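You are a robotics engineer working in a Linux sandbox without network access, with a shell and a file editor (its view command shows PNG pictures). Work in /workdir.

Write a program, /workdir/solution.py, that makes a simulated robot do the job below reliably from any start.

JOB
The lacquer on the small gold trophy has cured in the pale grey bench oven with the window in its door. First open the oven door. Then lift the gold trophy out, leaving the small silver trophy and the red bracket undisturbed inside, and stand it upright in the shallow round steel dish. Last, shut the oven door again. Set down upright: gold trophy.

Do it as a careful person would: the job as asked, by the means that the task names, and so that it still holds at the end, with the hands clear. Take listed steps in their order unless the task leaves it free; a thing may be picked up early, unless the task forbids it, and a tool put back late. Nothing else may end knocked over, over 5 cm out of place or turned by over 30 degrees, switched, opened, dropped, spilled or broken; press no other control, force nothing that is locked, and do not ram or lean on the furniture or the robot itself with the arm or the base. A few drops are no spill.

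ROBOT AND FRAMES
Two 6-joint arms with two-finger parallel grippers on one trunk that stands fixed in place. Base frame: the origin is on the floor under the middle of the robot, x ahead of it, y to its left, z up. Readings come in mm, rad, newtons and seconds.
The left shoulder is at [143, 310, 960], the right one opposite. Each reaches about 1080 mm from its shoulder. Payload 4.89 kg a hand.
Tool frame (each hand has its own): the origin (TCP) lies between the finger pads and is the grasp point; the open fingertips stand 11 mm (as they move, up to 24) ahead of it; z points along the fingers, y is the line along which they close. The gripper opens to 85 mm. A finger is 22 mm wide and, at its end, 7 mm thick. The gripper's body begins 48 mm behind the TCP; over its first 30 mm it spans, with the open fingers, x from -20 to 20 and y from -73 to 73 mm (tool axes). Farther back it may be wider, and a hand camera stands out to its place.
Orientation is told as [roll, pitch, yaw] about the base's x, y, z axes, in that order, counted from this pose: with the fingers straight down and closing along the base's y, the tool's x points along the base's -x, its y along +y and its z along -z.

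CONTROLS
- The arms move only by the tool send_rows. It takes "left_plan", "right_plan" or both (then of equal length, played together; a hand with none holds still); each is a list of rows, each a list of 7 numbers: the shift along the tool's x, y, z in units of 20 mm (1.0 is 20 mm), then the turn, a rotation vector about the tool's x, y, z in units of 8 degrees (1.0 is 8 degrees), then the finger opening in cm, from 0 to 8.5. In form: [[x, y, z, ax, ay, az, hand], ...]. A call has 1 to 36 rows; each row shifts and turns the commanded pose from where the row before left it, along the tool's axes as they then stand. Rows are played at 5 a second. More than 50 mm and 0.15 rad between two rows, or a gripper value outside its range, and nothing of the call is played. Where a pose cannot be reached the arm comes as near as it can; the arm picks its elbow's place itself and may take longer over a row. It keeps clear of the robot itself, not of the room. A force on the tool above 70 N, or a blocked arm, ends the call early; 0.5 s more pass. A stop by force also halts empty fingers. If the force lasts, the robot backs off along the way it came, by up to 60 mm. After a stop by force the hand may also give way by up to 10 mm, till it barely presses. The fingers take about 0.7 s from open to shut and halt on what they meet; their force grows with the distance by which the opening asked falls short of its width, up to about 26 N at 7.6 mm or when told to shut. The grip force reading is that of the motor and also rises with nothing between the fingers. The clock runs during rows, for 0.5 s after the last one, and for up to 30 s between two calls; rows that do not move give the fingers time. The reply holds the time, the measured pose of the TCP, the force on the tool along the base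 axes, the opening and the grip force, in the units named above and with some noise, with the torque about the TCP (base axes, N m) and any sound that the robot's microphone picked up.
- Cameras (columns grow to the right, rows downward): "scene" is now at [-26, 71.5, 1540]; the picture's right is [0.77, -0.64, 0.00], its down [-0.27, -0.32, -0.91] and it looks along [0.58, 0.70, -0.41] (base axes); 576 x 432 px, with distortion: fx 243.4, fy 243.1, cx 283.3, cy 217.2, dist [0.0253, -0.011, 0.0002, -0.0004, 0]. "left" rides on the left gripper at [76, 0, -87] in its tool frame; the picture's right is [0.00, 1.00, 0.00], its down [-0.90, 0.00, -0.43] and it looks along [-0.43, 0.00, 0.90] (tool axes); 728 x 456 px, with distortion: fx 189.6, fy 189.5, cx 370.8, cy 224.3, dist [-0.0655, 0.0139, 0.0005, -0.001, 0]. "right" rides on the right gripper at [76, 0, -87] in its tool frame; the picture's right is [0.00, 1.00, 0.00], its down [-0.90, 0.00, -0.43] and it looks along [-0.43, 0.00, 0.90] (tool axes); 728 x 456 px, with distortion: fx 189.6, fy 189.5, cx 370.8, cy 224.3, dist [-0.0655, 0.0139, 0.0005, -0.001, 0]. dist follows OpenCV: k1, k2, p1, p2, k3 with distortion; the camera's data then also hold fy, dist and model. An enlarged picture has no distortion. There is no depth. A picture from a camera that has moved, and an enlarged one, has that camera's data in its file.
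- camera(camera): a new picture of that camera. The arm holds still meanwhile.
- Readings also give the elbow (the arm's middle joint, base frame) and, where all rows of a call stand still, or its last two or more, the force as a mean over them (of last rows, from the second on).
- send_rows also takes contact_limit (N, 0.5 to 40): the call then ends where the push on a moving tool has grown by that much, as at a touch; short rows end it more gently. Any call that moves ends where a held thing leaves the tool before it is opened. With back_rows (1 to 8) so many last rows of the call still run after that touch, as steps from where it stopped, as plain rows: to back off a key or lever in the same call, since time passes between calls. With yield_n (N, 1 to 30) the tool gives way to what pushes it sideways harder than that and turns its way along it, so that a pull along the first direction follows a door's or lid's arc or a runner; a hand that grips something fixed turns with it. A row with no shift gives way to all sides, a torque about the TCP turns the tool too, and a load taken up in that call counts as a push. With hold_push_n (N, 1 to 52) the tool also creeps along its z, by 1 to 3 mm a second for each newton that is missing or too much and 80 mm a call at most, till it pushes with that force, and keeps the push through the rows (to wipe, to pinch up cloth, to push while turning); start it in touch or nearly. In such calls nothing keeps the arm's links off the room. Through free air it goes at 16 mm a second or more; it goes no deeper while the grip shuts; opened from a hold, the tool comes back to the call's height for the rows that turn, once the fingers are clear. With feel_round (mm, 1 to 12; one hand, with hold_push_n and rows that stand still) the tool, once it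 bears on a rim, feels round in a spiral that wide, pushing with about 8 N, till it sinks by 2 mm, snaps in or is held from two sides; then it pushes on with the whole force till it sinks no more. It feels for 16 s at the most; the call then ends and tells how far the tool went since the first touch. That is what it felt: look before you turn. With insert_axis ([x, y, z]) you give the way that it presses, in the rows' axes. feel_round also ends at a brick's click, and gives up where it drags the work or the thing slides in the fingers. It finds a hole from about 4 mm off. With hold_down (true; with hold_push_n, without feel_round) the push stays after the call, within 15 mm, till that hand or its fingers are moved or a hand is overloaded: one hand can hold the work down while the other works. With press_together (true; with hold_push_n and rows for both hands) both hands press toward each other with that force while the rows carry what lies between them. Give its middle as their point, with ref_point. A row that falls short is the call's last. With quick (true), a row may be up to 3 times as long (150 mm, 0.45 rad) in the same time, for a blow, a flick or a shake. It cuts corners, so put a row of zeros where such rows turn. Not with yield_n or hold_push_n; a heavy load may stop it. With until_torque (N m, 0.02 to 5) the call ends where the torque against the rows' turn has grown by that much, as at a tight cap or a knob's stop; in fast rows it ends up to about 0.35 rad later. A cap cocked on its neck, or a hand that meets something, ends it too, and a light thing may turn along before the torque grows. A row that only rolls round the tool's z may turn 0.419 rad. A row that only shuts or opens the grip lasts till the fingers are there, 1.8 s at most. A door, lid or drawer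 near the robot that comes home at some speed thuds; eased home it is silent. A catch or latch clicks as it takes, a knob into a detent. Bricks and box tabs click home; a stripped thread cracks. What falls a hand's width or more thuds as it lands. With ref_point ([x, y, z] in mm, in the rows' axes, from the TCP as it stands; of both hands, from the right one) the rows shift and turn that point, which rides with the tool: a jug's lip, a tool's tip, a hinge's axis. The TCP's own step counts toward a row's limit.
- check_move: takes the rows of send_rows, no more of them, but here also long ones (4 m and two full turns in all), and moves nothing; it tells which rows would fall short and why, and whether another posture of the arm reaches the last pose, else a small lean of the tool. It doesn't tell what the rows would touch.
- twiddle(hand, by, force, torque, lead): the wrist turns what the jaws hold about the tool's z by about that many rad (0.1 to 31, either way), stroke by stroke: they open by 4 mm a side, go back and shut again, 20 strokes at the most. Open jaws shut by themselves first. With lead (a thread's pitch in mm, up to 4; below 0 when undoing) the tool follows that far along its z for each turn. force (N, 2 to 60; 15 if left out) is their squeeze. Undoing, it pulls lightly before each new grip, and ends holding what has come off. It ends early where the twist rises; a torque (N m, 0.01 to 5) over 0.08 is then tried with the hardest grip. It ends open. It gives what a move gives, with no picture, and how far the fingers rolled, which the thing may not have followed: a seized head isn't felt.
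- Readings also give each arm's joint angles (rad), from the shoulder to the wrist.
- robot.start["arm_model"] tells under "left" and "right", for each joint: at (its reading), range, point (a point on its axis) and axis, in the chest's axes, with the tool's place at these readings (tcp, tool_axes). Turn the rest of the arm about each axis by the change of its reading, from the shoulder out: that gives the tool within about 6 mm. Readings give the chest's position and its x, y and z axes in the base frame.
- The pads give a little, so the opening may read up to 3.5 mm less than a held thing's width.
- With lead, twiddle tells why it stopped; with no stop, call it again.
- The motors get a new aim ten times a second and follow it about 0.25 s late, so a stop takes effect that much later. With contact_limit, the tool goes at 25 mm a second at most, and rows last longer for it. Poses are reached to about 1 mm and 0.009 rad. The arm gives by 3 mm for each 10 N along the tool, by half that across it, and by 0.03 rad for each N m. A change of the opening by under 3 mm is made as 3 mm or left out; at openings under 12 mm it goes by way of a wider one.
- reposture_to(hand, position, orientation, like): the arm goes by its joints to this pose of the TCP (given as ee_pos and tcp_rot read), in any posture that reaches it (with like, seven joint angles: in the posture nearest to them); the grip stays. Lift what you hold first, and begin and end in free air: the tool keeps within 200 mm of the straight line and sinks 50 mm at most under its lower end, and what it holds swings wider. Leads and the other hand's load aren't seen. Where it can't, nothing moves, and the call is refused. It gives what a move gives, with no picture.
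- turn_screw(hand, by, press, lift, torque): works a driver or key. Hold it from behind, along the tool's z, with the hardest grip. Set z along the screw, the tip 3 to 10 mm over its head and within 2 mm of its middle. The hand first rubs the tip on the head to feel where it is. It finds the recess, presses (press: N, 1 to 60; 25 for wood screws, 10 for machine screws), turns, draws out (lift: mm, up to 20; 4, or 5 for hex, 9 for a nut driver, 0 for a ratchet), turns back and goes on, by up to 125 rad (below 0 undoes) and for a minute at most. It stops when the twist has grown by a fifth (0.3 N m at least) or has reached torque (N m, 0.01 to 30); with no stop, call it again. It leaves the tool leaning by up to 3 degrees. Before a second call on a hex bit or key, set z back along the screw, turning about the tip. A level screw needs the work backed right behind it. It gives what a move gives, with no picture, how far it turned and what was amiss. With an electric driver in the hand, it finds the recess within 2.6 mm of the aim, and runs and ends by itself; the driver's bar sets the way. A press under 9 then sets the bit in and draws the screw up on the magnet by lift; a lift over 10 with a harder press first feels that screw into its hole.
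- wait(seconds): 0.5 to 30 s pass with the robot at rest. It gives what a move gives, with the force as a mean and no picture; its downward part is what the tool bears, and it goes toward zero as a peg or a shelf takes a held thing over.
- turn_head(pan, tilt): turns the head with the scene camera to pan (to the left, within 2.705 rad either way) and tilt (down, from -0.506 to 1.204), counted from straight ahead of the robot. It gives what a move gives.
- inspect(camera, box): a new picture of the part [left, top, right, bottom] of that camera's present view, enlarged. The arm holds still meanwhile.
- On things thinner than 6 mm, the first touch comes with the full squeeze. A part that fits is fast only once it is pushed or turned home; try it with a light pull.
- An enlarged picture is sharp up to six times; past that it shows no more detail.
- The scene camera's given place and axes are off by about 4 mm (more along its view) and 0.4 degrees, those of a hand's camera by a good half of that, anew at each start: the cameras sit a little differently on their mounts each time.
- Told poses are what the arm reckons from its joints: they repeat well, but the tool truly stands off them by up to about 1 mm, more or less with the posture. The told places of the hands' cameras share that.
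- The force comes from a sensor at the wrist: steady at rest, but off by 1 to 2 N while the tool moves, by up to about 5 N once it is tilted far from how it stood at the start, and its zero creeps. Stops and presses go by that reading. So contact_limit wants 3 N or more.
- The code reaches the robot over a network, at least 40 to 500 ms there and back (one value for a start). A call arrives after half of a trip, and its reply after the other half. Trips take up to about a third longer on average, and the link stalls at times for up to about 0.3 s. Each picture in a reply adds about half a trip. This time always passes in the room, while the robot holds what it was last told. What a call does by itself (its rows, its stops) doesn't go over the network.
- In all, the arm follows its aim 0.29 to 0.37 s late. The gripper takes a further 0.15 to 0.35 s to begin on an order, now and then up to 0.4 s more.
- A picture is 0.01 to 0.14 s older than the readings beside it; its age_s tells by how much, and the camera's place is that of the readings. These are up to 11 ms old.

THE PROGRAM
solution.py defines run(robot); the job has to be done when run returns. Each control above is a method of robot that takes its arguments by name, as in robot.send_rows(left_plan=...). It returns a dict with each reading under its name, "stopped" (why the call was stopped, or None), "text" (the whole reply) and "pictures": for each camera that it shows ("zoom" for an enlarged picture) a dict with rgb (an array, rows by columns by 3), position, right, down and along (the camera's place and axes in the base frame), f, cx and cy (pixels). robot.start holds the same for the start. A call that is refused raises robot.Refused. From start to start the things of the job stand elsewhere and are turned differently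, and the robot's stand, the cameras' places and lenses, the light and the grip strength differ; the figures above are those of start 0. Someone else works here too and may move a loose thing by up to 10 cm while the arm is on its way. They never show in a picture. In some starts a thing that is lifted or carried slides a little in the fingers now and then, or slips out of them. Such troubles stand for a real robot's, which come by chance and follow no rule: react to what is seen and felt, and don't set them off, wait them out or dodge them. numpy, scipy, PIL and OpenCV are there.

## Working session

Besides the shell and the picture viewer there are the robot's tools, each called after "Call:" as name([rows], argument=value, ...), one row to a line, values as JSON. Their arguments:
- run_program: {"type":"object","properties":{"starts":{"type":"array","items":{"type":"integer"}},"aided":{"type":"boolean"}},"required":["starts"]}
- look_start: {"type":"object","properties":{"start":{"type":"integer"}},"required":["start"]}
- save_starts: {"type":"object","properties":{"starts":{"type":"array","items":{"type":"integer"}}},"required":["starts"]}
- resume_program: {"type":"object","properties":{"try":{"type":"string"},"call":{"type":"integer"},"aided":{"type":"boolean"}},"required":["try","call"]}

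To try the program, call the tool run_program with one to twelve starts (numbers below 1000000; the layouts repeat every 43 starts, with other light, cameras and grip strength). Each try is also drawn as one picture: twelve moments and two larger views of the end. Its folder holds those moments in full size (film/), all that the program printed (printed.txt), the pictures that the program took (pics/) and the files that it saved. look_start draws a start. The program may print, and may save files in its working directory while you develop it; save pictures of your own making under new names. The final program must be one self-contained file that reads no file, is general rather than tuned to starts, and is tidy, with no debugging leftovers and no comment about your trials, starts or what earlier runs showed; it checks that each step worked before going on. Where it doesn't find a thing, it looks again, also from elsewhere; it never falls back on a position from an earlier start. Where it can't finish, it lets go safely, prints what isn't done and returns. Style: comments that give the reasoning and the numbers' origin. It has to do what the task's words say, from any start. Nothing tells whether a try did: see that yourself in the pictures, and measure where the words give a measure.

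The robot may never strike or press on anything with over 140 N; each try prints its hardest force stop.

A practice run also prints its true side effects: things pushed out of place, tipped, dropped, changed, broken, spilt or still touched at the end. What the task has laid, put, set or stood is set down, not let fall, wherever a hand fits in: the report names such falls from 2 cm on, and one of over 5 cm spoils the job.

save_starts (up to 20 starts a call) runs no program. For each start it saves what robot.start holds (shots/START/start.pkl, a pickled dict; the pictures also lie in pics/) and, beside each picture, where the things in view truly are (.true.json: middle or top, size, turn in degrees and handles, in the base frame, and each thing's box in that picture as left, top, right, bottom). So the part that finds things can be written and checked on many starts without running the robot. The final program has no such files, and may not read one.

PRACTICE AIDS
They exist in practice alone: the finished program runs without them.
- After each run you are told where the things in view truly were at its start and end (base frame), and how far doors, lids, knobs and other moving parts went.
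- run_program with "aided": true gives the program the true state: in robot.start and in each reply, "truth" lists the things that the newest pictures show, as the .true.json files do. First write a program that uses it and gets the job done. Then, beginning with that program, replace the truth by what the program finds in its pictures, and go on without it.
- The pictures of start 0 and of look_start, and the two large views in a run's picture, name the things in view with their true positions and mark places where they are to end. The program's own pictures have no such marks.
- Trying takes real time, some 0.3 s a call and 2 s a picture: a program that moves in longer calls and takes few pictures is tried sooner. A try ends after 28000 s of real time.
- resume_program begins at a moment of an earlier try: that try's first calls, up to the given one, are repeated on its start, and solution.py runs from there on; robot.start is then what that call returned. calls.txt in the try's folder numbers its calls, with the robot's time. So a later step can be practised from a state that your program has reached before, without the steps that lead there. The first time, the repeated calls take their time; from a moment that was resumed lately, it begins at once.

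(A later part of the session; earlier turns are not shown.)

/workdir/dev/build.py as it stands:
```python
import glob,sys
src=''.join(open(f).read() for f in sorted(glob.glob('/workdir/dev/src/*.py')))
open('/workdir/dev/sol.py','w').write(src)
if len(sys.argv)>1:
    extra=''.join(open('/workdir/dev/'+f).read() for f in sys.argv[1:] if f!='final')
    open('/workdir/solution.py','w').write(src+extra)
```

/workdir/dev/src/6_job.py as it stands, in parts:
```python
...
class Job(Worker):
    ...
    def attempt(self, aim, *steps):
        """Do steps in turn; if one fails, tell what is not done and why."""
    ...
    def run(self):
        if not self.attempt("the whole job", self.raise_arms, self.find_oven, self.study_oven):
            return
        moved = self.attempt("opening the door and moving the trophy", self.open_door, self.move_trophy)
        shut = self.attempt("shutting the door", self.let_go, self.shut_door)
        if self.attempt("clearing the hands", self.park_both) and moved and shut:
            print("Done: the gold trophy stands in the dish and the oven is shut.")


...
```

```bash
cd /workdir; python3 - <<'E'
p='dev/src/6_job.py'
s=open(p).read()
old='''        moved = self.attempt("opening the door and moving the trophy", self.open_door, self.move_trophy)
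'''
new='''        opened = self.attempt("opening the door and moving the trophy", self.open_door)
        moved = opened and self.attempt("standing the gold trophy in the dish", self.move_trophy)
'''
assert old in s
open(p,'w').write(s.replace(old,new))
E
python3 dev/build.py final; python3 -m py_compile solution.py; cat dev/src/1_kin.py dev/src/2_room.py
```

```text
"""Open the bench oven, stand the gold trophy in the steel dish, shut the oven.

The oven is narrow and its back lies near the end of the arms' reach, so no
fixed way of reaching in will do.  The program therefore

  * finds the oven and the loose things by fitting their outlines to pictures,
  * checks every move of the whole arm against a model of the place,
  * searches both arms and all their postures for the grasp with the most room,
  * and looks and feels after each step whether it did what it should.

Units are mm and rad.  The oven's frame has its origin on the bench under the
door's hinge, x into the oven, y to the left and z up.
"""
import copy
import warnings
from collections import namedtuple
from contextlib import suppress
from dataclasses import dataclass, field, replace
from functools import partial
from itertools import islice

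import cv2
import numpy as np
from scipy import sparse
from scipy.sparse.linalg import spsolve
from scipy.spatial import cKDTree
from scipy.spatial.transform import Rotation

UP = np.array([0.0, 0.0, 1.0])
RANDOM = np.random.default_rng(0)


class Trouble(Exception):
    """A step could not be done; the text tells why."""


def dot(a, b):
    return (a * b).sum(-1)


def unit(vectors):
    return vectors / (np.linalg.norm(vectors, axis=-1, keepdims=True) + 1e-9)


def wrap(angle, middle=0.0):
    return (angle - middle + np.pi) % (2 * np.pi) - np.pi + middle


def turn_z(angle):
    c, s = np.cos(angle), np.sin(angle)
    return np.array([[c, -s, 0.0], [s, c, 0.0], [0.0, 0.0, 1.0]])


def leaning(heading, tilt):
    """The direction that leans from the upright by tilt, toward heading."""
    heading, tilt = np.broadcast_arrays(heading, tilt)
    return np.stack([np.sin(tilt) * np.cos(heading), np.sin(tilt) * np.sin(heading), np.cos(tilt)], -1)


def grid(*axes):
    return np.stack(np.meshgrid(*axes, indexing="ij"), -1).reshape(-1, len(axes)).astype(float)


def box_corners(low, high):
    return grid(*zip(low, high))


def ring(radius, z, count):
    angles = np.arange(count) * 2 * np.pi / count
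    return np.c_[radius * np.cos(angles), radius * np.sin(angles), np.full(count, float(z))]


# ---------------------------------------------------------------------------
# Kinematics.  Lengths and ranges are those of robot.start["arm_model"].
# ---------------------------------------------------------------------------

SIDE = {"left": 1, "right": -1}
OTHER = {"left": "right", "right": "left"}
UPPER_ARM, FOREARM, WRIST_1, WRIST_2, WRIST_3 = 425.0, 392.0, 127.0, 100.0, 242.0
WRIST_OFFSET = 134.0  # the wrist passes the first joint's axis at this distance
JOINT_RANGE = np.array([[-2.967, 2.967], [-1.658, 1.955], [0.035, 2.862],
                        [-1.152, 4.765], [-2.967, 2.967], [-3.054, 3.054]])
FULL_REACH = 816.5  # upper arm and forearm with the elbow at its end
FULL_FOLD = 2.5  # with the elbow bent further, the wrist can meet the upper arm
TOOL_DOWN = np.diag([-1.0, 1.0, -1.0])  # the tool's axes at orientation [0, 0, 0]

# back: the arm leans backward over its shoulder, which puts its bulky first
# wrist joint on the other side of the hand.  over: the wrist stands above a
# level hand, not below it.
Posture = namedtuple("Posture", "hand back over")


def arm_base(hand):
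    return np.array([60.0, 420.0 * SIDE[hand], 960.0])


def tool_axes(posture, poses):
    """The tool's axes for poses [x, y, z, yaw, pitch, roll].

    The fingers point along yaw and downward by pitch.  At roll 0 the camera is
    on the side of the wrist, which is the middle of the last joint's range.
    """
    yaw, pitch = poses[..., 3], poses[..., 4]
    roll = poses[..., 5:6] + (0.0 if posture.over else np.pi)
    cy, sy, cp, sp = np.cos(yaw), np.sin(yaw), np.cos(pitch), np.sin(pitch)
    ahead = np.stack([cy * cp, sy * cp, -sp], -1)
    top = np.stack([cy * sp, sy * sp, cp], -1)
    right = np.stack([sy, -cy, 0 * sy], -1)
    cr, sr = np.cos(roll), np.sin(roll)
    return np.stack([cr * top + sr * right, cr * right - sr * top, ahead], -1)


def axes_from_orientation(orientation):
    return Rotation.from_euler("xyz", orientation).as_matrix() @ TOOL_DOWN


def orientation_from_axes(axes):
    with warnings.catch_warnings():  # a level tool is in gimbal lock; any solution will do
        warnings.simplefilter("ignore")
        return Rotation.from_matrix(axes @ TOOL_DOWN).as_euler("xyz")


# shoulder, elbow, wrist1, wrist2: joint centres.  out: the axis of the arm's
# parallel joints, from wrist2 toward wrist1.  neck: from wrist2 toward the tool.
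Links = namedtuple("Links", "shoulder elbow wrist1 wrist2 out neck")


def forward(hand, joints):
    """The tool's position and axes, and the links, for six joint angles."""
    side, (q0, q1, q2, q3, q4, q5) = SIDE[hand], joints
    ahead, left, _ = turn_z(-side * q0).T
    out, base = side * left, arm_base(hand)
    elbow = base + (WRIST_1 - WRIST_OFFSET) * out + UPPER_ARM * (np.sin(q1) * ahead + np.cos(q1) * UP)
    wrist1 = elbow + FOREARM * (np.sin(q1 + q2) * ahead + np.cos(q1 + q2) * UP)
    neck = np.cos(q1 + q2 - q3) * ahead - np.sin(q1 + q2 - q3) * UP
    z = -out * np.cos(q4) - np.cross(neck, left) * np.sin(q4)
    x = Rotation.from_rotvec(-side * z * q5).apply(-neck)
    links = Links(base, elbow, wrist1, wrist1 - WRIST_1 * out, out, neck)
    return links.wrist2 + WRIST_2 * neck + WRIST_3 * z, np.c_[x, np.cross(z, x), z], links


def inverse(posture, poses):
    """Joint angles and links for many poses, and their slack in mm.

    The slack is negative where a pose is out of reach, beyond a joint's range
    or so near a singularity that the joints would have to race.
    """
    side, base = SIDE[posture.hand], arm_base(posture.hand)
    x, _, z = np.moveaxis(tool_axes(posture, poses * [1, 1, 1, 1, 1, 0]), -1, 0)
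    wrist3 = poses[:, :3] - WRIST_3 * z - base
    radius = np.hypot(wrist3[:, 0], wrist3[:, 1])
    skew = np.arcsin(np.minimum(WRIST_OFFSET / radius, 1))
    heading = wrap(np.arctan2(wrist3[:, 1], wrist3[:, 0]) + side * (np.pi - skew if posture.back else skew))
    ahead = np.c_[np.cos(heading), np.sin(heading), 0 * heading]
    left = np.c_[-ahead[:, 1], ahead[:, 0], 0 * heading]
    out = side * left
    q4 = np.arccos(np.clip(-dot(z, out), -0.9999, 0.9999)) * (1 if posture.over == posture.back else -1)
    neck = np.cross(z, left) / np.sin(q4)[:, None]
    wrist2 = wrist3 - WRIST_2 * neck
    reach = np.hypot(dot(wrist2, ahead), wrist2[:, 2])
    q2 = np.arccos(np.clip((reach ** 2 - UPPER_ARM ** 2 - FOREARM ** 2) / (2 * UPPER_ARM * FOREARM), -1, 1))
    q1 = (np.arctan2(dot(wrist2, ahead), wrist2[:, 2])
          - np.arctan2(FOREARM * np.sin(q2), UPPER_ARM + FOREARM * np.cos(q2)))
    q3 = wrap(q1 + q2 - np.arctan2(-neck[:, 2], dot(neck, ahead)), JOINT_RANGE[3].mean())
    q5 = np.arctan2(side * dot(np.cross(neck, x), z), -dot(neck, x)) - side * poses[:, 5]
    joints = np.c_[-side * heading, q1, q2, q3, q4, q5]

    # These limits are known exactly, so little slack is worth much room: 1 mm of
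    # reach as much as 5 mm.  The reach also stands for the stretched elbow's range.
    spare = np.minimum(joints - JOINT_RANGE[:, 0], JOINT_RANGE[:, 1] - joints)
    spare[:, 2] = FULL_FOLD - q2
    slack = np.c_[5 * (FULL_REACH - reach), radius - WRIST_OFFSET - 10,
                  300 * spare, 200 * (np.abs(np.sin(q4)) - 0.15)]
    elbow = (base + (WRIST_1 - WRIST_OFFSET) * out
             + UPPER_ARM * (np.sin(q1)[:, None] * ahead + np.cos(q1)[:, None] * UP))
    return joints, Links(base, elbow, base + wrist2 + WRIST_1 * out, base + wrist2, out, neck), slack


def poses_of(posture, positions, axes, near=(0.0, 1.2)):
    """The inverse of tool_axes, for many poses.

    A hand may tip on past straight down, so there are two pairs of yaw and pitch
    to choose from; the one closer to near is taken.  The roll is the one that
    the last joint's range allows.
    """
    x, _, ahead = np.moveaxis(axes, -1, 0)
    yaw, pitch = np.arctan2(ahead[:, 1], ahead[:, 0]), -np.arcsin(np.clip(ahead[:, 2], -1, 1))
    pairs = np.array([np.c_[wrap(yaw, near[0]), pitch], np.c_[wrap(yaw + np.pi, near[0]), np.pi - pitch]])
    poses = np.c_[positions, pairs[np.abs(pairs - near).sum(-1).argmin(0), range(len(x))], np.zeros(len(x))]
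    top, right, _ = np.moveaxis(tool_axes(posture, poses), -1, 0)
    poses[:, 5] = wrap(np.arctan2(dot(x, right), dot(x, top)), SIDE[posture.hand] * inverse(posture, poses)[0][:, 5])
    return poses


# ---------------------------------------------------------------------------
# Shapes.  The robot is a set of balls [x, y, z, radius]; the room is a distance
# field.  From the first wrist joint on, the robot's outline was gauged by touch
# and holds to about 2 mm; the bulky elbow has a margin for its corners.
# ---------------------------------------------------------------------------

CAMERA_PLACE = np.array([76.0, 0.0, -87.0])  # of a hand's camera, in the tool's frame


def balls(centres, radius):
    return np.c_[np.reshape(centres, (-1, 3)), np.full(np.size(centres) // 3, float(radius))]


def finger_tip(opening):
    """How far the fingertips stand ahead of the TCP."""
    return np.interp(opening, [0, 25, 55, 85], [24, 23, 19, 11])


def hand_balls(opening):
    """Gripper, camera and last wrist joint in the tool's frame."""
    half, tip = opening / 2, finger_tip(opening)
    knuckle = np.array([half + 25, tip - 50])
    heel = np.array([np.interp(opening, [0, 25, 85], [57, 62, 62]), np.interp(opening, [0, 85], [-63, -88])])
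    quarter = [(7.5, half + 3.5, tip - 3.5, 4.5), (5.5, half + 5.5, tip - 11, 6),
               (4.5, half + 6.8, tip - 21, 7), (4.5, half + 7, tip - 31, 7),
               (6, half + 16, tip - 41, 8), (6, *knuckle, 8)]
    quarter += [(6, *(knuckle + share * (heel - knuckle)), 7) for share in (0.33, 0.67, 1)]
    middle = [(0, half + 2, tip - 54, 15), (0, half / 2 + 8, tip / 2 - 62, 17.5), (0, 15, -72, 19.5),
              (0, 26, -90, 19.5), (-41, 5, -96, 13), (-41, 5, -111, 13)]
    return np.vstack([
        [np.multiply(ball, (x, y, 1, 1)) for ball in quarter for x in (1, -1) for y in (1, -1)],
        [np.multiply(ball, (1, y, 1, 1)) for ball in middle for y in (1, -1)],
        balls([(x, y, z) for x, z in ((78, -90), (89, -106), (74, -111)) for y in (5, -5)], 10),
        balls([(44, 0, -112), (60, 0, -106)], 13),
        balls(ring(24, -108, 8), 14), balls([(0, 0, z) for z in (-130, -152, -174)], 38.5),
        balls([(0, 0, z) for z in (-200, -228, -256)], 41.5), balls(ring(25, -284, 8), 17)])


HAND_TABLE = np.array([hand_balls(opening) for opening in range(86)])


def arm_balls(links, ahead):
    """Centres and radii of the balls from the shoulder to the second wrist joint."""
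    shoulder, elbow, wrist1, wrist2, out, neck = links
    upper = (elbow + (WRIST_OFFSET - WRIST_1) * out - shoulder) / UPPER_ARM
    fore = (wrist1 - elbow) / FOREARM
    across = np.cross(neck, ahead)
    parts = [(shoulder + 0 * out + k * UP, 82) for k in (0, -80)] + [(shoulder - 120 * out, 86)]
    parts += [(shoulder - 135 * out + k * upper, 62) for k in (110, 160, 210, 260, 310)]
    parts += [(shoulder - 122 * out + k * upper, radius) for k, radius in ((50, 86), (372, 104), (408, 104))]
    parts += [(elbow - 16 * out + k * fore, 78) for k in (-15, 30, 78)]
    parts += [(elbow + k * fore, 42) for k in (150, 185, 220, 255)]
    parts += [(wrist1 + 5 * out + k * fore, 60.5) for k in (-63, -28, 7)]
    parts += [(wrist2 + k * out, 40) for k in (30, 60)] + [(wrist2 + k * neck, 41.5) for k in (-14, 16, 46)]
    parts += [(wrist2 - 42 * neck + u * ahead + v * across, 17) for u, v, _ in ring(25, 0, 8)]
    return np.stack([centre for centre, _ in parts], -2), np.array([radius for _, radius in parts], float)


# Samples of those balls, by their index among the hand's and then the arm's.
HAND_SAMPLE = np.r_[0, 3, 20, 23, 32:36, 44, 47, 48, 51]  # fingertips, knuckles, heels, the box under the hand, camera
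ARM_SAMPLE = np.r_[65, 69, -11, -15, -17, -19, -22, -24, -29]  # from the flange back to the upper arm
LONG_BALLS = 21  # so many of the arm's reach up to the first wrist joint


def robot_balls(hand, joints, opening):
    """A whole arm as it stands, in the base frame."""
    position, axes, links = forward(hand, joints)
    on_hand = HAND_TABLE[int(np.clip(opening, 0, 85))]
    return np.r_[np.c_[position + on_hand[:, :3] @ axes.T, on_hand[:, 3]], np.c_[arm_balls(links, axes[:, 2])]]


# The trophies meet the fingers as a plain cone, from the block's corners to the rim.
TROPHY_HEIGHT, FOOT_RADIUS, RIM_RADIUS = 104.0, 17.5, 23.3
TROPHY_BALLS = np.vstack([balls(ring(12, 5, 6), 5.5), balls(ring(17.5, 98, 8), 6.5),
                          [(0, 0, z, FOOT_RADIUS + 0.056 * z) for z in (20, 38, 58, 80)]])
LYING_TILT, LYING_FOOT = np.radians(87), 16.3  # how that cone lies: its tilt, and the height of the foot's middle
DISH_RADIUS, DISH_HEIGHT, DISH_FLOOR, DISH_FLOOR_RADIUS = 62.0, 27.0, 4.0, 39.0
BENCH_TOP, BENCH_EDGE = 900.0, -180.0  # above the floor; before the hinge
SHELF = 96.0
HANDLE = np.array([-35.0, -330.0, 0.0])  # the upright bar, with the door shut
DOOR_STOP = np.radians(110)

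# Boxes (low corner, high corner) in the oven's frame.
DOOR_BOXES = [((0, -360, 18), (24, 0, 330))]
HANDLE_BOXES = [((-40, -335, 112), (-30, -325, 252)), ((-40, -335, 112), (0, -325, 126)),
                ((-40, -335, 238), (0, -325, 252))]
CASE_BOXES = [((27, -30, 0), (380, 0, 330)), ((26, -510, 0), (380, -330, 330)), ((27, -510, 300), (380, 0, 330))]
FIXED_BOXES = CASE_BOXES + [
    ((BENCH_EDGE, -3000, -BENCH_TOP), (600, 3000, 0)),  # bench
    ((28, -510, 0), (380, 0, 48)), ((49, -510, 0), (380, 0, SHELF)),  # floor; shelf and all below it
    ((345, -3000, 0), (600, 3000, 2000)), ((220, -200, 330), (380, 0, 400)),  # back and wall; flue
    ((-4, -462, 173), (27, -408, 227)), ((8, -480, 42), (27, -390, 78)),  # dial and buttons, with a margin
    # Keep out of the rest of the bench, where other people's things stand.
    ((50, -3000, 0), (600, -705, 90)), ((120, -3000, 0), (600, -770, 330)), ((-180, -3000, 0), (600, -1010, 170)),
    ((-130, 210, 0), (600, 3000, 30)), ((50, 310, 0), (600, 3000, 260))]

# The robot's own body in the base frame: the trunk with the head as a rod, and the stand.
TRUNK = (np.array([-80.0, 0.0, 300.0]), np.array([-80.0, 0.0, 1560.0]), 150.0)
STAND = ((-400, -540, 0), (170, 540, 855))


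class Trophy(namedtuple("Trophy", "foot axis", defaults=[UP])):
    """The middle of its foot, and the direction from there to its cup."""

    @property
    def stands(self):
        return self.axis[2] == 1

    @property
    def middle(self):
        return self.foot + TROPHY_HEIGHT / 2 * self.axis

    @property
    def on_shelf(self):
        return self.middle[2] > SHELF

    @property
    def axes(self):
        """Its own frame.  x is the way a hand would come: level if it stands, downward if it lies."""
        ahead = np.array([0.1, 0.0, -1.0])
        ahead = unit(ahead - ahead @ self.axis * self.axis)
        return np.c_[ahead, np.cross(self.axis, ahead), self.axis]


def corner_distance(*gaps):
    """Signed distance to a shape that is bounded on its own along each of several axes."""
    outside = sum(np.maximum(gap, 0) ** 2 for gap in gaps)
    return np.sqrt(outside) + np.minimum(np.maximum.reduce(gaps), 0)


def box_distance(points, low, high):
    return corner_distance(*(np.maximum(a - p, p - b) for p, a, b in zip(points, low, high)))


def rod_distance(points, start, end, radius):
    along, offset = end - start, points - start
    share = np.clip(dot(offset, along) / dot(along, along), 0, 1)
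    return np.linalg.norm(offset - share[..., None] * along, axis=-1) - radius


def turned(points, origin, angle):
    """Points [x, y, z] as seen from a frame that stands at origin and is turned about z."""
    x, y = points[0] - np.float32(origin[0]), points[1] - np.float32(origin[1])
    c, s = np.float32(np.cos(angle)), np.float32(np.sin(angle))
    return c * x + s * y, c * y - s * x, points[2]


def trophy_distance(points, trophy):
    x, y, z = np.tensordot(np.float32(trophy.axes.T), points - np.float32(trophy.foot)[:, None, None], 1)
    radius = FOOT_RADIUS + (RIM_RADIUS - FOOT_RADIUS) * np.clip(z / (TROPHY_HEIGHT - 3), 0, 1)
    return corner_distance(np.hypot(x, y) - radius, np.maximum(-z, z - TROPHY_HEIGHT))


def dish_distance(points, floor):
    radius, z = np.hypot(*turned(points, floor, 0)[:2]), points[2]
    to_wall = 0.77 * (DISH_FLOOR_RADIUS - radius) + 0.64 * (z - DISH_FLOOR)  # the wall rises at 50 degrees
    return corner_distance(radius - DISH_RADIUS, np.maximum(z - DISH_HEIGHT, np.minimum(z - DISH_FLOOR, to_wall)))


def ball_distance(points, centres, radii):
    """From points to the nearest of some balls, for each of many poses."""
    squares = dot(points, points)[:, :, None] + dot(centres, centres)[:, None] - 2 * points @ centres.transpose(0, 2, 1)
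    return (np.sqrt(np.maximum(squares, 0)) - radii).min(-1)


@dataclass
class Room:
    """What is known of the place.  The things are given in the oven's frame."""
    origin: np.ndarray  # of the oven's frame, in the base frame
    yaw: float
    door: float = 0.0  # how far it is open; may be one angle for each pose tested
    gold: Trophy = None
    silver: Trophy = None
    bracket: np.ndarray = None  # x, y and turn
    dish: np.ndarray = None  # the middle of its floor
    handle_held: bool = False
    parked: dict = field(default_factory=dict)  # joint angles of the arms as they stand

    def to_base(self, points):
        return self.origin + np.asarray(points, float) @ turn_z(self.yaw).T

    def to_oven(self, points):
        return (np.asarray(points, float) - self.origin) @ turn_z(self.yaw)

    def handle_angle(self, points):
        """The door's angle at which its handle is at these points of the base frame."""
        x, y, _ = self.to_oven(points).T
        return wrap(np.arctan2(HANDLE[1], HANDLE[0]) - np.arctan2(y, x), DOOR_STOP / 2)

    def distance(self, points):
        """From points of the base frame, shaped (poses, balls, 3), to the nearest thing."""
        points = np.ascontiguousarray(np.moveaxis(self.to_oven(points), -1, 0), np.float32)
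        on_door = turned(points, (0, 0), -np.reshape(self.door, (-1, 1)))
        found = [box_distance(points, *box) for box in FIXED_BOXES]
        found += [box_distance(on_door, *box) for box in DOOR_BOXES + HANDLE_BOXES[self.handle_held:]]
        if self.gold is not None:
            found.append(trophy_distance(points, self.gold) + 1.5)  # brushing this one does no harm
        if self.silver is not None:
            found.append(trophy_distance(points, self.silver))
        if self.bracket is not None:
            local = turned(points, self.bracket, self.bracket[2])
            found.append(box_distance(local, (-40, -20, SHELF), (40, 20, SHELF + 45)))
        if self.dish is not None:
            found.append(dish_distance(points, self.dish))
        return np.minimum.reduce(found)

    def gaps(self, posture, poses, opening, load=None):
        """The room that each part of an arm has at each pose, and the pose's slack.

        load: balls in the tool's frame for what the hand carries.
        """
        _, links, slack = inverse(posture, poses)
        axes = tool_axes(posture, poses)
        hand = HAND_TABLE[np.broadcast_to(np.round(opening).astype(int), len(poses))]
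        if load is not None:
            hand = np.concatenate([hand, np.broadcast_to(load, (len(poses), *load.shape[-2:]))], 1)
        on_hand = poses[:, None, :3] + hand[..., :3] @ axes.transpose(0, 2, 1)
        on_arm, arm_radii = arm_balls(links, axes[..., 2])
        centres = np.concatenate([on_hand, on_arm], 1)
        radii = np.r_[hand[0, :, 3], arm_radii]
        to_room = self.distance(centres) - radii

        # The robot guards against meeting itself, so a sample of the balls is
        # enough here to keep the plan from running into that guard.
        rods = [TRUNK]
        if OTHER[posture.hand] in self.parked:
            tcp, _, other = forward(OTHER[posture.hand], self.parked[OTHER[posture.hand]])
            rods += [(other.shoulder - 125 * other.out, other.elbow - 118 * other.out, 90),
                     (other.elbow, other.wrist1, 70), (other.wrist2, other.wrist2 + WRIST_2 * other.neck, 70),
                     (other.wrist2 + WRIST_2 * other.neck, tcp, 90)]
        some = np.r_[HAND_SAMPLE, ARM_SAMPLE]
        to_body = np.minimum.reduce([rod_distance(centres[:, some], *rod) for rod in rods]
                                    + [box_distance(np.moveaxis(centres[:, some], -1, 0), *STAND)]) - radii[some]
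        to_arm = ball_distance(on_hand[:, HAND_SAMPLE], on_arm[:, :LONG_BALLS], arm_radii[:LONG_BALLS])
        return np.c_[to_room, to_body - 5, to_arm - radii[HAND_SAMPLE] - 12, slack]

    def clearance(self, posture, poses, opening, load=None):
        return self.gaps(posture, poses, opening, load).min(1)
```

```bash
cd /workdir; cat dev/src/3_plan.py
```

```text
# ---------------------------------------------------------------------------
# Paths.  A path is an array of poses; gaps is a function as Room.gaps of poses.
# ---------------------------------------------------------------------------

POSE_SCALE = np.array([1, 1, 1, 220, 220, 140.0])  # how far a turn by 1 rad moves the hand's parts
LEAST_ROOM = 0.3  # no path is taken that has less


def lengths(steps):
    return np.linalg.norm(steps * POSE_SCALE, axis=-1)


def straight(start, goal, step):
    return np.linspace(start, goal, int(lengths(goal - start) / step) + 2)


def respace(path, steps):
    """The same path with its poses apart by about steps, given for each old pose."""
    steps = np.broadcast_to(steps, len(path))
    count = np.r_[0, np.cumsum(lengths(np.diff(path, axis=0)) * (1 / steps[1:] + 1 / steps[:-1]) / 2)]
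    marks = np.linspace(0, count[-1], int(count[-1]) + 3)
    return np.array([np.interp(marks, count, column) for column in path.T]).T


def stretches(path, marked):
    """Cut a path where marked, given for each step, changes.  Yields the steps' ends and their mark."""
    for steps in np.split(np.arange(len(marked)), np.flatnonzero(np.diff(marked)) + 1):
        yield path[steps + 1], marked[steps[0]]


def free_steps(gaps, lines, floor):
    """How many poses of each line have at least floor of room, counted from its beginning."""
    free = gaps(lines.reshape(-1, 6)).min(1).reshape(lines.shape[:2]) >= floor
    return np.cumprod(free, axis=1).sum(1)


def least_room(gaps, path):
    return gaps(respace(path, 3.0)).min()


def is_free(gaps, start, goal, floor):
    line = straight(start, goal, 8)
    return all(gaps(poses).min() >= floor for poses in (line[::6], line))  # a coarse test settles most


def explore(gaps, start, goal, floor, rounds):
    """A rough path with at least floor of room, from two random trees, or None."""
    def branch(tree, node):
        return [] if node < 0 else branch(tree, parents[tree][node]) + [nodes[tree][node]]

    nodes, parents, tried = [start[None], goal[None]], [[-1], [-1]], set()
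    margin = np.array([250, 250, 200, 0.7, 0.5, 0.5])
    low, high = np.minimum(start, goal) - margin, np.maximum(start, goal) + margin
    for turn in range(rounds):
        tree = turn % 2
        own, other = nodes[tree], nodes[1 - tree]
        index = cKDTree(own * POSE_SCALE)
        apart, nearest = index.query(other[-300:] * POSE_SCALE)
        pairs = np.c_[nearest, np.arange(len(other))[-300:]][np.argsort(apart), ::1 - 2 * tree]
        for a, b in [pair for pair in map(tuple, pairs) if pair not in tried][:3]:
            tried.add((a, b))
            if is_free(gaps, nodes[0][a], nodes[1][b], floor):
                return np.array(branch(0, a) + branch(1, b)[::-1])
        # Aims lie anywhere, or near the tree, where a narrow way is found sooner.
        near = own[RANDOM.integers(len(own), size=100)]
        aims = np.r_[RANDOM.uniform(low, high, (30, 6)), near + RANDOM.normal(0, 40, near.shape) / POSE_SCALE]
        roots = index.query(aims * POSE_SCALE)[1]
        steps = aims - own[roots]
        steps *= (RANDOM.uniform(2, 12, len(aims)) / lengths(steps))[:, None]
        lines = own[roots, None] + np.arange(1, 6)[:, None] * steps[:, None]
        reached = free_steps(gaps, lines, floor)
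        grown = np.flatnonzero(reached)
        nodes[tree] = np.r_[own, lines[grown, reached[grown] - 1]]
        parents[tree] += list(roots[grown])
    return None


def shorten(gaps, path, floor):
    """Leave out the corners that a straight line can skip."""
    kept = [0]
    while kept[-1] < len(path) - 1:
        ends = range(len(path) - 1, kept[-1] + 1, -1)
        kept.append(next((k for k in ends if is_free(gaps, path[kept[-1]], path[k], floor)), kept[-1] + 1))
    return path[kept]


def relax(gaps, path, rounds):
    """Pull a path taut while all that is near pushes it away (Newton's method).

    The push grows with the fourth power of nearness: in the open the path keeps
    some 40 mm off, and in a narrow place it takes the middle.
    """
    def nearness(gap):
        """The cost of a gap with its slope and bend; inside a thing it goes on as a parabola."""
        distance, depth = np.maximum(gap, 0) + 6, np.maximum(-gap, 0)
        cost = 0.08 * (40 / distance) ** 4
        slope, bend = -4 * cost / distance, 20 * cost / distance ** 2
        return cost - slope * depth + bend * depth ** 2 / 2, slope - bend * depth, bend

    def energy(path):
        return (lengths(np.diff(path, axis=0)) ** 2 / spans).sum() / 2 + shares @ nearness(gaps(path[1:-1]))[0].sum(1)

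    path = respace(path, 10.0)
    most = 2 * len(path) + 20
    for _ in range(rounds):
        path = respace(path, np.clip(gaps(path).min(1), 7, 30))
        inner, count = path[1:-1], len(path) - 2
        if count > most:  # it is caught in something and only gets longer
            break
        steps = np.diff(path, axis=0) * POSE_SCALE
        spans = np.linalg.norm(steps, axis=1) + 1e-6
        shares = (spans[1:] + spans[:-1]) / 2
        nudges = np.r_[np.zeros((1, 6)), np.diag(0.5 / POSE_SCALE)]
        probed = gaps((inner + nudges[:, None]).reshape(-1, 6)).reshape(7, count, -1)
        slopes = np.clip((probed[1:] - probed[0]) / 0.5, -8, 8)  # a joint's angle may jump
        _, push, stiffness = (term * shares[:, None] for term in nearness(probed[0]))
        headings = steps / spans[:, None]
        gradient = np.einsum("inm,nm->ni", slopes, push) + headings[:-1] - headings[1:]
        blocks = np.einsum("inm,jnm,nm->nij", slopes, slopes, stiffness)
        along = headings[:-1] + headings[1:]  # poses must not slide along the path, past a narrow place
        blocks += along[:, :, None] * along[:, None] * (1 + 10 * np.einsum("nii->n", blocks))[:, None, None]
        pull = np.repeat(1 / spans, 6)
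        bands = [pull[6:] + pull[:-6] + 1e-4, -pull[6:-6], -pull[6:-6]]
        hessian = sparse.block_diag(blocks) + sparse.diags(bands, [0, 6, -6], (6 * count,) * 2)
        shift = -spsolve(hessian.tocsc(), gradient.ravel()).reshape(count, 6)
        shift *= np.minimum(1, 30 / (np.linalg.norm(shift, axis=1, keepdims=True) + 1e-9))
        shift = np.pad(shift / POSE_SCALE, ((1, 1), (0, 0)))
        better = min((path + size * shift for size in (1.5, 0.6, 0.2, 0.05, 0)), key=energy)
        path, moved = better, lengths(better - path).max()
        if moved < 0.1:
            break
    return path


def find_path(gaps, start, goal, hint=None):
    """A smooth path with much room, its poses the closer the less room they have; or None.

    hint: a path that led nearly from start to goal before.
    """
    def rough_paths():
        if hint is not None:
            yield np.r_[[start], hint[1:-1], [goal]]
        # Searching among slightly shrunken obstacles widens the narrow ways; relax restores the room.
        for floor, rounds in ((8, 60), (0, 100), (-4, 200), (-7, 200), (-4, 300)):
            floor = min(floor, ends - 4)
            rough = explore(gaps, start, goal, floor, rounds)
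            if rough is not None:
                yield shorten(gaps, rough, floor)

    ends = gaps(np.array([start, goal])).min()
    best, best_room = None, min(LEAST_ROOM, ends - 1)
    for rough in rough_paths():
        path = relax(gaps, rough, rounds=50)
        room = least_room(gaps, path)
        if room > best_room:
            best, best_room = path, room
        if room > min(0.6 * ends, ends - 1, 7):
            break
    return None if best is None else respace(best, np.clip(1.2 * gaps(best).min(1), 5, 30))


def evolve(merit, low, high, first=600, rounds=14):
    """The best values between low and high for merit, and their merit."""
    low, high = np.array(low, float), np.array(high, float)
    values = RANDOM.uniform(low, high, (first, len(low)))
    merits = merit(values)
    for spread in np.geomspace(0.12, 0.004, rounds):
        best = np.argsort(-merits)[:14]
        values, merits = values[best], merits[best]
        # Differences between good values lead along the narrow valleys.
        a, b, c = values[RANDOM.integers(len(values), size=(3, 140))]
        young = a + RANDOM.normal(0, 0.6, (140, 1)) * (b - c) + RANDOM.normal(0, spread, a.shape) * (high - low)
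        young = np.clip(young, low, high)
        values, merits = np.r_[values, young], np.r_[merits, merit(young)]
    return values[merits.argmax()], merits.max()


def comfort(room):
    """What so much room is worth: much at first, little beyond a finger's width."""
    return np.where(room > 0, -30 / (np.abs(room) + 2), -15 + 7.5 * room)


# ---------------------------------------------------------------------------
# Taking the gold trophy and putting it down
# ---------------------------------------------------------------------------

POSTURES = [Posture(hand, back, over) for back in (False, True) for hand in SIDE for over in (True, False)]
FORWARD_POSTURES = POSTURES[:4]
GRIP_WIDTH = 40.0  # about where the fingers stand on the trophy
LEAST_GRIP = 12.0  # any narrower, they do not have it
LET_GO_WIDTH = 54.0  # a little wider than its rim

# The angles are those of a pose, in the trophy's own frame.  height: above its
# foot, where the tool's axis meets the trophy's.  short: how far the TCP stays
# short of that point.  opening: of the fingers on the way in.
Grasp = namedtuple("Grasp", "posture yaw pitch roll height short opening")

# place: the trophy as it is to be put down.  way_in: from the arm's home to the
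# grasp.  way_out: from just above the grasp to just above the place.  room: the
# least on either way.
Plan = namedtuple("Plan", "grasp place way_in way_out room")


def home_joints(posture):
    """Joint angles in free air, above the oven and its door, from which an arm sets out."""
    if posture.back:
        return np.array([-2.6, -0.6, 0.5, *((4.3, 1.2) if posture.over else (1.9, -1.2)), 0])
    return np.array([0.09, *((-0.3, 1.36, -0.91, -1.66) if posture.over else (-0.62, 2.02, 2.57, 1.66)), 0])


def home_pose(posture):
    position, axes, _ = forward(posture.hand, home_joints(posture))
    return poses_of(posture, position[None], axes[None])[0]


def grasp_poses(room, grasp, trophy):
    """The poses in which a grasp holds a trophy; the fields of grasp may be arrays."""
    yaw, pitch, roll, height, short = np.reshape(np.broadcast_arrays(*grasp[1:6]), (5, -1))
    own = tool_axes(grasp.posture, np.c_[np.zeros((len(yaw), 3)), yaw, pitch, roll])
    axes = turn_z(room.yaw) @ trophy.axes @ own
    position = room.to_base(trophy.foot + height[:, None] * trophy.axis) - short[:, None] * axes[..., 2]
    return np.c_[position, room.yaw + yaw, pitch, roll] if trophy.stands else poses_of(grasp.posture, position, axes)


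def in_hand(grasp):
    """The feet and axes of held trophies in the tool's frame; the fields of grasp may be arrays."""
    pitch, roll, height, short = np.reshape(np.broadcast_arrays(*grasp[2:6]), (4, -1))
    axes = tool_axes(grasp.posture, np.c_[np.zeros((len(pitch), 4)), pitch, roll])[:, 2]
    return short[:, None] * UP - height[:, None] * axes, axes


def load_of(grasp):
    """The held trophy as balls in the tool's frame."""
    held = Trophy(*(part[0] for part in in_hand(grasp)))
    return np.c_[held.foot + TROPHY_BALLS[:, :3] @ held.axes.T, TROPHY_BALLS[:, 3]]


def insecurity(grasp, stands):
    """What speaks against a grasp, in the units of comfort.

    The pads should cover the cone well and close square to it.  They are 22 mm
    wide and end 21 mm beyond the TCP.  A standing trophy hangs best from high
    up; a lying one is taken deep and near its centre of weight, or it would swing.
    """
    tilt = np.abs(grasp.roll - np.pi * np.round(grasp.roll / np.pi))
    upper_pad = grasp.height + RIM_RADIUS * np.sin(tilt)
    balance = np.maximum(78 - grasp.height, 0) / 45 if stands else (grasp.height - 60) / 14
    return ((np.maximum(grasp.short - 3, 0) / (12 if stands else 6)) ** 3 + (tilt / 0.14) ** 2
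            + (np.maximum(upper_pad - 92, 0) / 12) ** 4 + balance ** 2)


def best_grasp(room, posture, place=None):
    """The best grasp of the gold trophy in a posture, and its merit.

    With a place, the same hold must be able to put the trophy there.
    """
    emptied = replace(room, gold=None)

    def merit(values):
        grasp = Grasp(posture, *values.T[:6])
        poses = grasp_poses(room, grasp, room.gold)
        worth = comfort(np.minimum(room.clearance(posture, poses, grasp.opening),
                                   emptied.clearance(posture, poses, GRIP_WIDTH)))
        if place is not None:
            there = grasp_poses(room, grasp._replace(yaw=values[:, 6]), place)
            worth += comfort(emptied.clearance(posture, there, LET_GO_WIDTH + 6))
        return worth - insecurity(grasp, room.gold.stands)

    pitches = (-0.45, 0.8) if room.gold.stands else (-1.3, 1.3)
    found = []
    for roll in (0, np.pi, -np.pi):  # the camera may be above or below the hand
        values, worth = evolve(merit, [-1.35, pitches[0], roll - 0.3, 25, -4, 44, -1.4],
                               [1.35, pitches[1], roll + 0.3, 110, 31, 85, 1.4])
        found.append((Grasp(posture, *values[:6]), worth))
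    return max(found, key=lambda pair: pair[1])


def set_down_pose(room, grasp, place):
    """The pose with the most room in which this hold puts the trophy in a place, and that room."""
    yaws = np.arange(-1.5, 1.5, 0.03)
    poses = grasp_poses(room, grasp._replace(yaw=yaws), place)
    rooms = replace(room, gold=None).clearance(grasp.posture, poses, LET_GO_WIDTH)
    best = np.argmax(np.minimum(rooms, 30) - 2 * np.abs(yaws))
    return poses[best], rooms[best]


def free_places(room):
    """Where the gold trophy could be put down for a while, the handiest first.

    One that stands in the oven may go nearer to the shelf's front.  On the bench,
    one that has fallen may also be laid down again, turned another way.
    """
    places = [Trophy(foot) for foot in grid([-70], range(-560, -100, 90), [0])]
    if not room.gold.stands:
        places += [Trophy(place.foot + LYING_FOOT * UP - TROPHY_HEIGHT / 2 * axis * (1, 1, 0), axis)
                   for place in places for axis in leaning(np.arange(4) * np.pi / 2, LYING_TILT)]
    elif room.gold.on_shelf:
        places += [Trophy(foot) for foot in grid(range(60, 230, 20), range(-290, -60, 20), [SHELF])]
    above = np.array([[place.foot + height * place.axis + 25 * UP for height in (20, 60, 80)] for place in places])
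    free = replace(room, gold=None).distance(room.to_base(above)).min(1)
    ease = [min(gap, 60) - (0.25 * place.foot[0] if place.on_shelf else 30) for gap, place in zip(free, places)]
    return [places[k] for k in np.argsort(ease)[::-1] if free[k] > 36]


def resting_places(room, grasp):
    """Places that this hold can reach and from which another grasp leads to the dish, the good ones first."""
    tested, poor = [room.gold], []
    for place in free_places(room):
        if any(np.linalg.norm(place.foot - other.foot) < 45 for other in tested):
            continue
        room_there = set_down_pose(room, grasp, place)[1]
        if room_there > 3:
            tested.append(place)
            there = replace(room, gold=place)
            onward = max(best_grasp(there, posture, Trophy(room.dish))[1] for posture in FORWARD_POSTURES)
            merit = comfort(room_there) + onward
            if merit > -7:
                yield place
            elif merit > -20:
                poor.append((merit, place))
    yield from (place for _, place in sorted(poor, key=lambda pair: -pair[0]))


def grasp_options(room):
    """Ways to move the trophy, best first: a grasp and the places to which it could bring it."""
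    def searched(posture, place):
        found = best_grasp(room, posture, place)
        if -60 < found[1] < -4:  # near the limit it pays to search longer
            found = max([found] + [best_grasp(room, posture, place) for _ in range(3)], key=lambda pair: pair[1])
        return found

    def usable(options):
        for grasp, _, direct in sorted(options, key=lambda option: -option[1]):
            if room.clearance(grasp.posture, grasp_poses(room, grasp, room.gold), grasp.opening)[0] > LEAST_ROOM:
                if not direct:
                    yield grasp, resting_places(room, grasp)
                elif set_down_pose(room, grasp, dish)[1] > 3:
                    yield grasp, [dish]

    dish = Trophy(room.dish)
    options = [(*searched(posture, dish), True) for posture in FORWARD_POSTURES]
    good = -5 if room.gold.stands else -9  # fingertips that take a lying trophy are always near the bench
    yield from usable([option for option in options if option[1] > good])
    options = [option for option in options if option[1] <= good]
    # Taking it twice is slower and gives more chances to go wrong, so it must gain something.
    for posture in POSTURES:
        grasp, merit = searched(posture, None)
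        options.append((grasp, merit - 3 - 0.7 * posture.back, False))
    yield from usable(options)


def carry_gaps(room, grasp):
    """Gaps for a hand that holds the trophy.

    Two more, which never close, draw the trophy down to the bench and away from
    its edge, so that it would not fall far if it slipped.
    """
    emptied, load = replace(room, gold=None), load_of(grasp)

    def gaps(poses):
        x, _, z = room.to_oven(poses[:, :3]).T
        return np.c_[emptied.gaps(grasp.posture, poses, GRIP_WIDTH, load),
                     10 + 40 * np.exp(-z / 130), 10 * np.exp(np.clip((x - BENCH_EDGE) / 80, 0, 3))]

    return gaps


def raised(room, grasp, pose, on_shelf):
    """A pose that holds the trophy clear of its support: by a little in the oven, else above the dish's rim."""
    rise = 8 if on_shelf else DISH_HEIGHT + 5
    above, gaps = pose + [0, 0, rise, 0, 0, 0], carry_gaps(room, grasp)
    if gaps(above[None]).min() > 9:
        return above
    scope = np.r_[[0.6 * rise] * 3, [0.02] * 3]
    return above + evolve(lambda shifts: np.minimum(gaps(above + shifts).min(1), 9) - 0.1 * lengths(shifts),
                          -scope, scope, 100, 5)[0]


def plans(room):
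    """Plans to bring the gold trophy to the dish, or a step nearer to that."""
    for grasp, places in grasp_options(room):
        gaps_in, gaps_out = partial(room.gaps, grasp.posture, opening=grasp.opening), carry_gaps(room, grasp)
        pose = grasp_poses(room, grasp, room.gold)[0]
        lifted = raised(room, grasp, pose, room.gold.on_shelf)
        way_in = find_path(gaps_in, home_pose(grasp.posture), pose)
        if way_in is None or gaps_out(lifted[None]).min() < LEAST_ROOM:
            continue
        for place in islice(places, 6):
            hover = raised(room, grasp, set_down_pose(room, grasp, place)[0], place.on_shelf)
            way_out = find_path(gaps_out, lifted, hover)
            if way_out is not None:
                room_in, room_out = least_room(gaps_in, way_in), least_room(gaps_out, way_out)
                yield Plan(grasp, place, way_in, way_out, min(room_in, room_out))
                if room_out > room_in:  # then another place would gain nothing
                    break


def plan_fetch(room):
    """The first plan with more room than the pictures are off, else the roomiest; None if there is none."""
    narrow = []
    for _ in range(2):  # the search is a random one, so it may do better a second time
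        for plan in plans(room):
            if plan.room > 2.5:
                return plan
            narrow.append(plan)
    return max(narrow, key=lambda plan: plan.room, default=None)


def lookout(room, posture, eye, target, roll, opening):
    """A roomy pose that has the hand's camera near eye with target in its view, or None."""
    def poses(changes):
        eyes = room.to_base(eye + changes[:, :3])
        ahead = room.to_base(target) - eyes
        angles = np.c_[np.arctan2(ahead[:, 1], ahead[:, 0]), np.arctan2(-ahead[:, 2], np.hypot(*ahead.T[:2])),
                       np.full(len(eyes), roll)] + changes[:, 3:]
        return np.c_[eyes - tool_axes(posture, np.c_[eyes, angles]) @ CAMERA_PLACE, angles]

    def merit(changes):
        return np.minimum(room.clearance(posture, poses(changes), opening), 35) - 0.1 * lengths(changes)

    freedom = np.array([120, 120, 70, 0.35, 0.35, 0.6])
    pose = poses(evolve(merit, -freedom, freedom, 300, 6)[0][None])
    return pose[0] if room.clearance(posture, pose, opening)[0] > 15 else None


# ---------------------------------------------------------------------------
# The door
# ---------------------------------------------------------------------------

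HANDLE_OPENING = 30.0  # 10 mm on each side of the bar, and a finger still fits between bar and door
HANDLE_MIDDLE = 182.0

# poses: where the hand holds the bar at each of the door's angles.
Swing = namedtuple("Swing", "posture angles poses merit")


def swing_for(room, posture, pitch, angles):
    """The best way for one hand to hold the bar over these angles, as far as it can.

    The round bar turns freely in the pads, so the hand's yaw is free at each
    angle; dynamic programming picks the smooth course with the most room.
    """
    yaws = room.yaw + np.arange(-2.6, 1.3, 0.06)
    poses = np.zeros((len(angles), len(yaws), 6))
    poses[..., :3] = room.to_base([turn_z(-angle) @ HANDLE + HANDLE_MIDDLE * UP for angle in angles])[:, None]
    poses[..., 3], poses[..., 4] = yaws, pitch
    swinging = replace(room, door=np.repeat(angles, len(yaws)), handle_held=True)
    rooms = swinging.clearance(posture, poses.reshape(-1, 6), HANDLE_OPENING).reshape(poses.shape[:2])
    worth = np.where(rooms > 3, comfort(rooms) - pitch, -np.inf)  # a level hand pulls best
    jump = np.abs(np.subtract.outer(np.arange(len(yaws)), np.arange(len(yaws))))
    toll = np.where(jump <= 2, 0.15 * jump ** 2, np.inf)
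    total, links = worth[0], []
    for row in worth[1:]:
        options = total - toll
        if not np.isfinite(options.max(1) + row).any():
            break
        links.append(options.argmax(1))
        total = options.max(1) + row
    if not np.isfinite(total).any():
        return Swing(posture, angles[:0], poses[:0, 0], -np.inf)
    course = [total.argmax()]
    for link in links[::-1]:
        course.insert(0, link[course[0]])
    poses = poses[range(len(course)), course]
    for _ in range(3):  # round off the steps from yaw to yaw
        poses[1:-1, 3] = (poses[:-2, 3] + 2 * poses[1:-1, 3] + poses[2:, 3]) / 4
    return Swing(posture, angles[:len(course)], poses, total.max() / len(course))


def swings(room, goal):
    """The ways to swing the door toward the angle goal, the farthest and roomiest first."""
    angles = np.linspace(room.door, goal, int(abs(goal - room.door) / 0.04) + 2)
    found = [swing_for(room, posture, pitch, angles)
             for posture in FORWARD_POSTURES for pitch in (0.0, 0.3, 0.6, 0.9)]
    # A change of posture takes a little time, so the arm's first one wins a tie.
    return sorted((swing for swing in found if len(swing.angles) > 1),
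                  key=lambda swing: -0.3 * len(swing.angles) - swing.merit + 0.3 * swing.posture.over)


def in_sweep(point, door):
    """Whether a trophy with its middle at point could be met by the door, as it shuts from this angle."""
    along, _, _ = turn_z(door) @ point
    return point[0] < 27 and along > -TROPHY_HEIGHT / 2 and np.hypot(*point[:2]) < 362 + RIM_RADIUS
```

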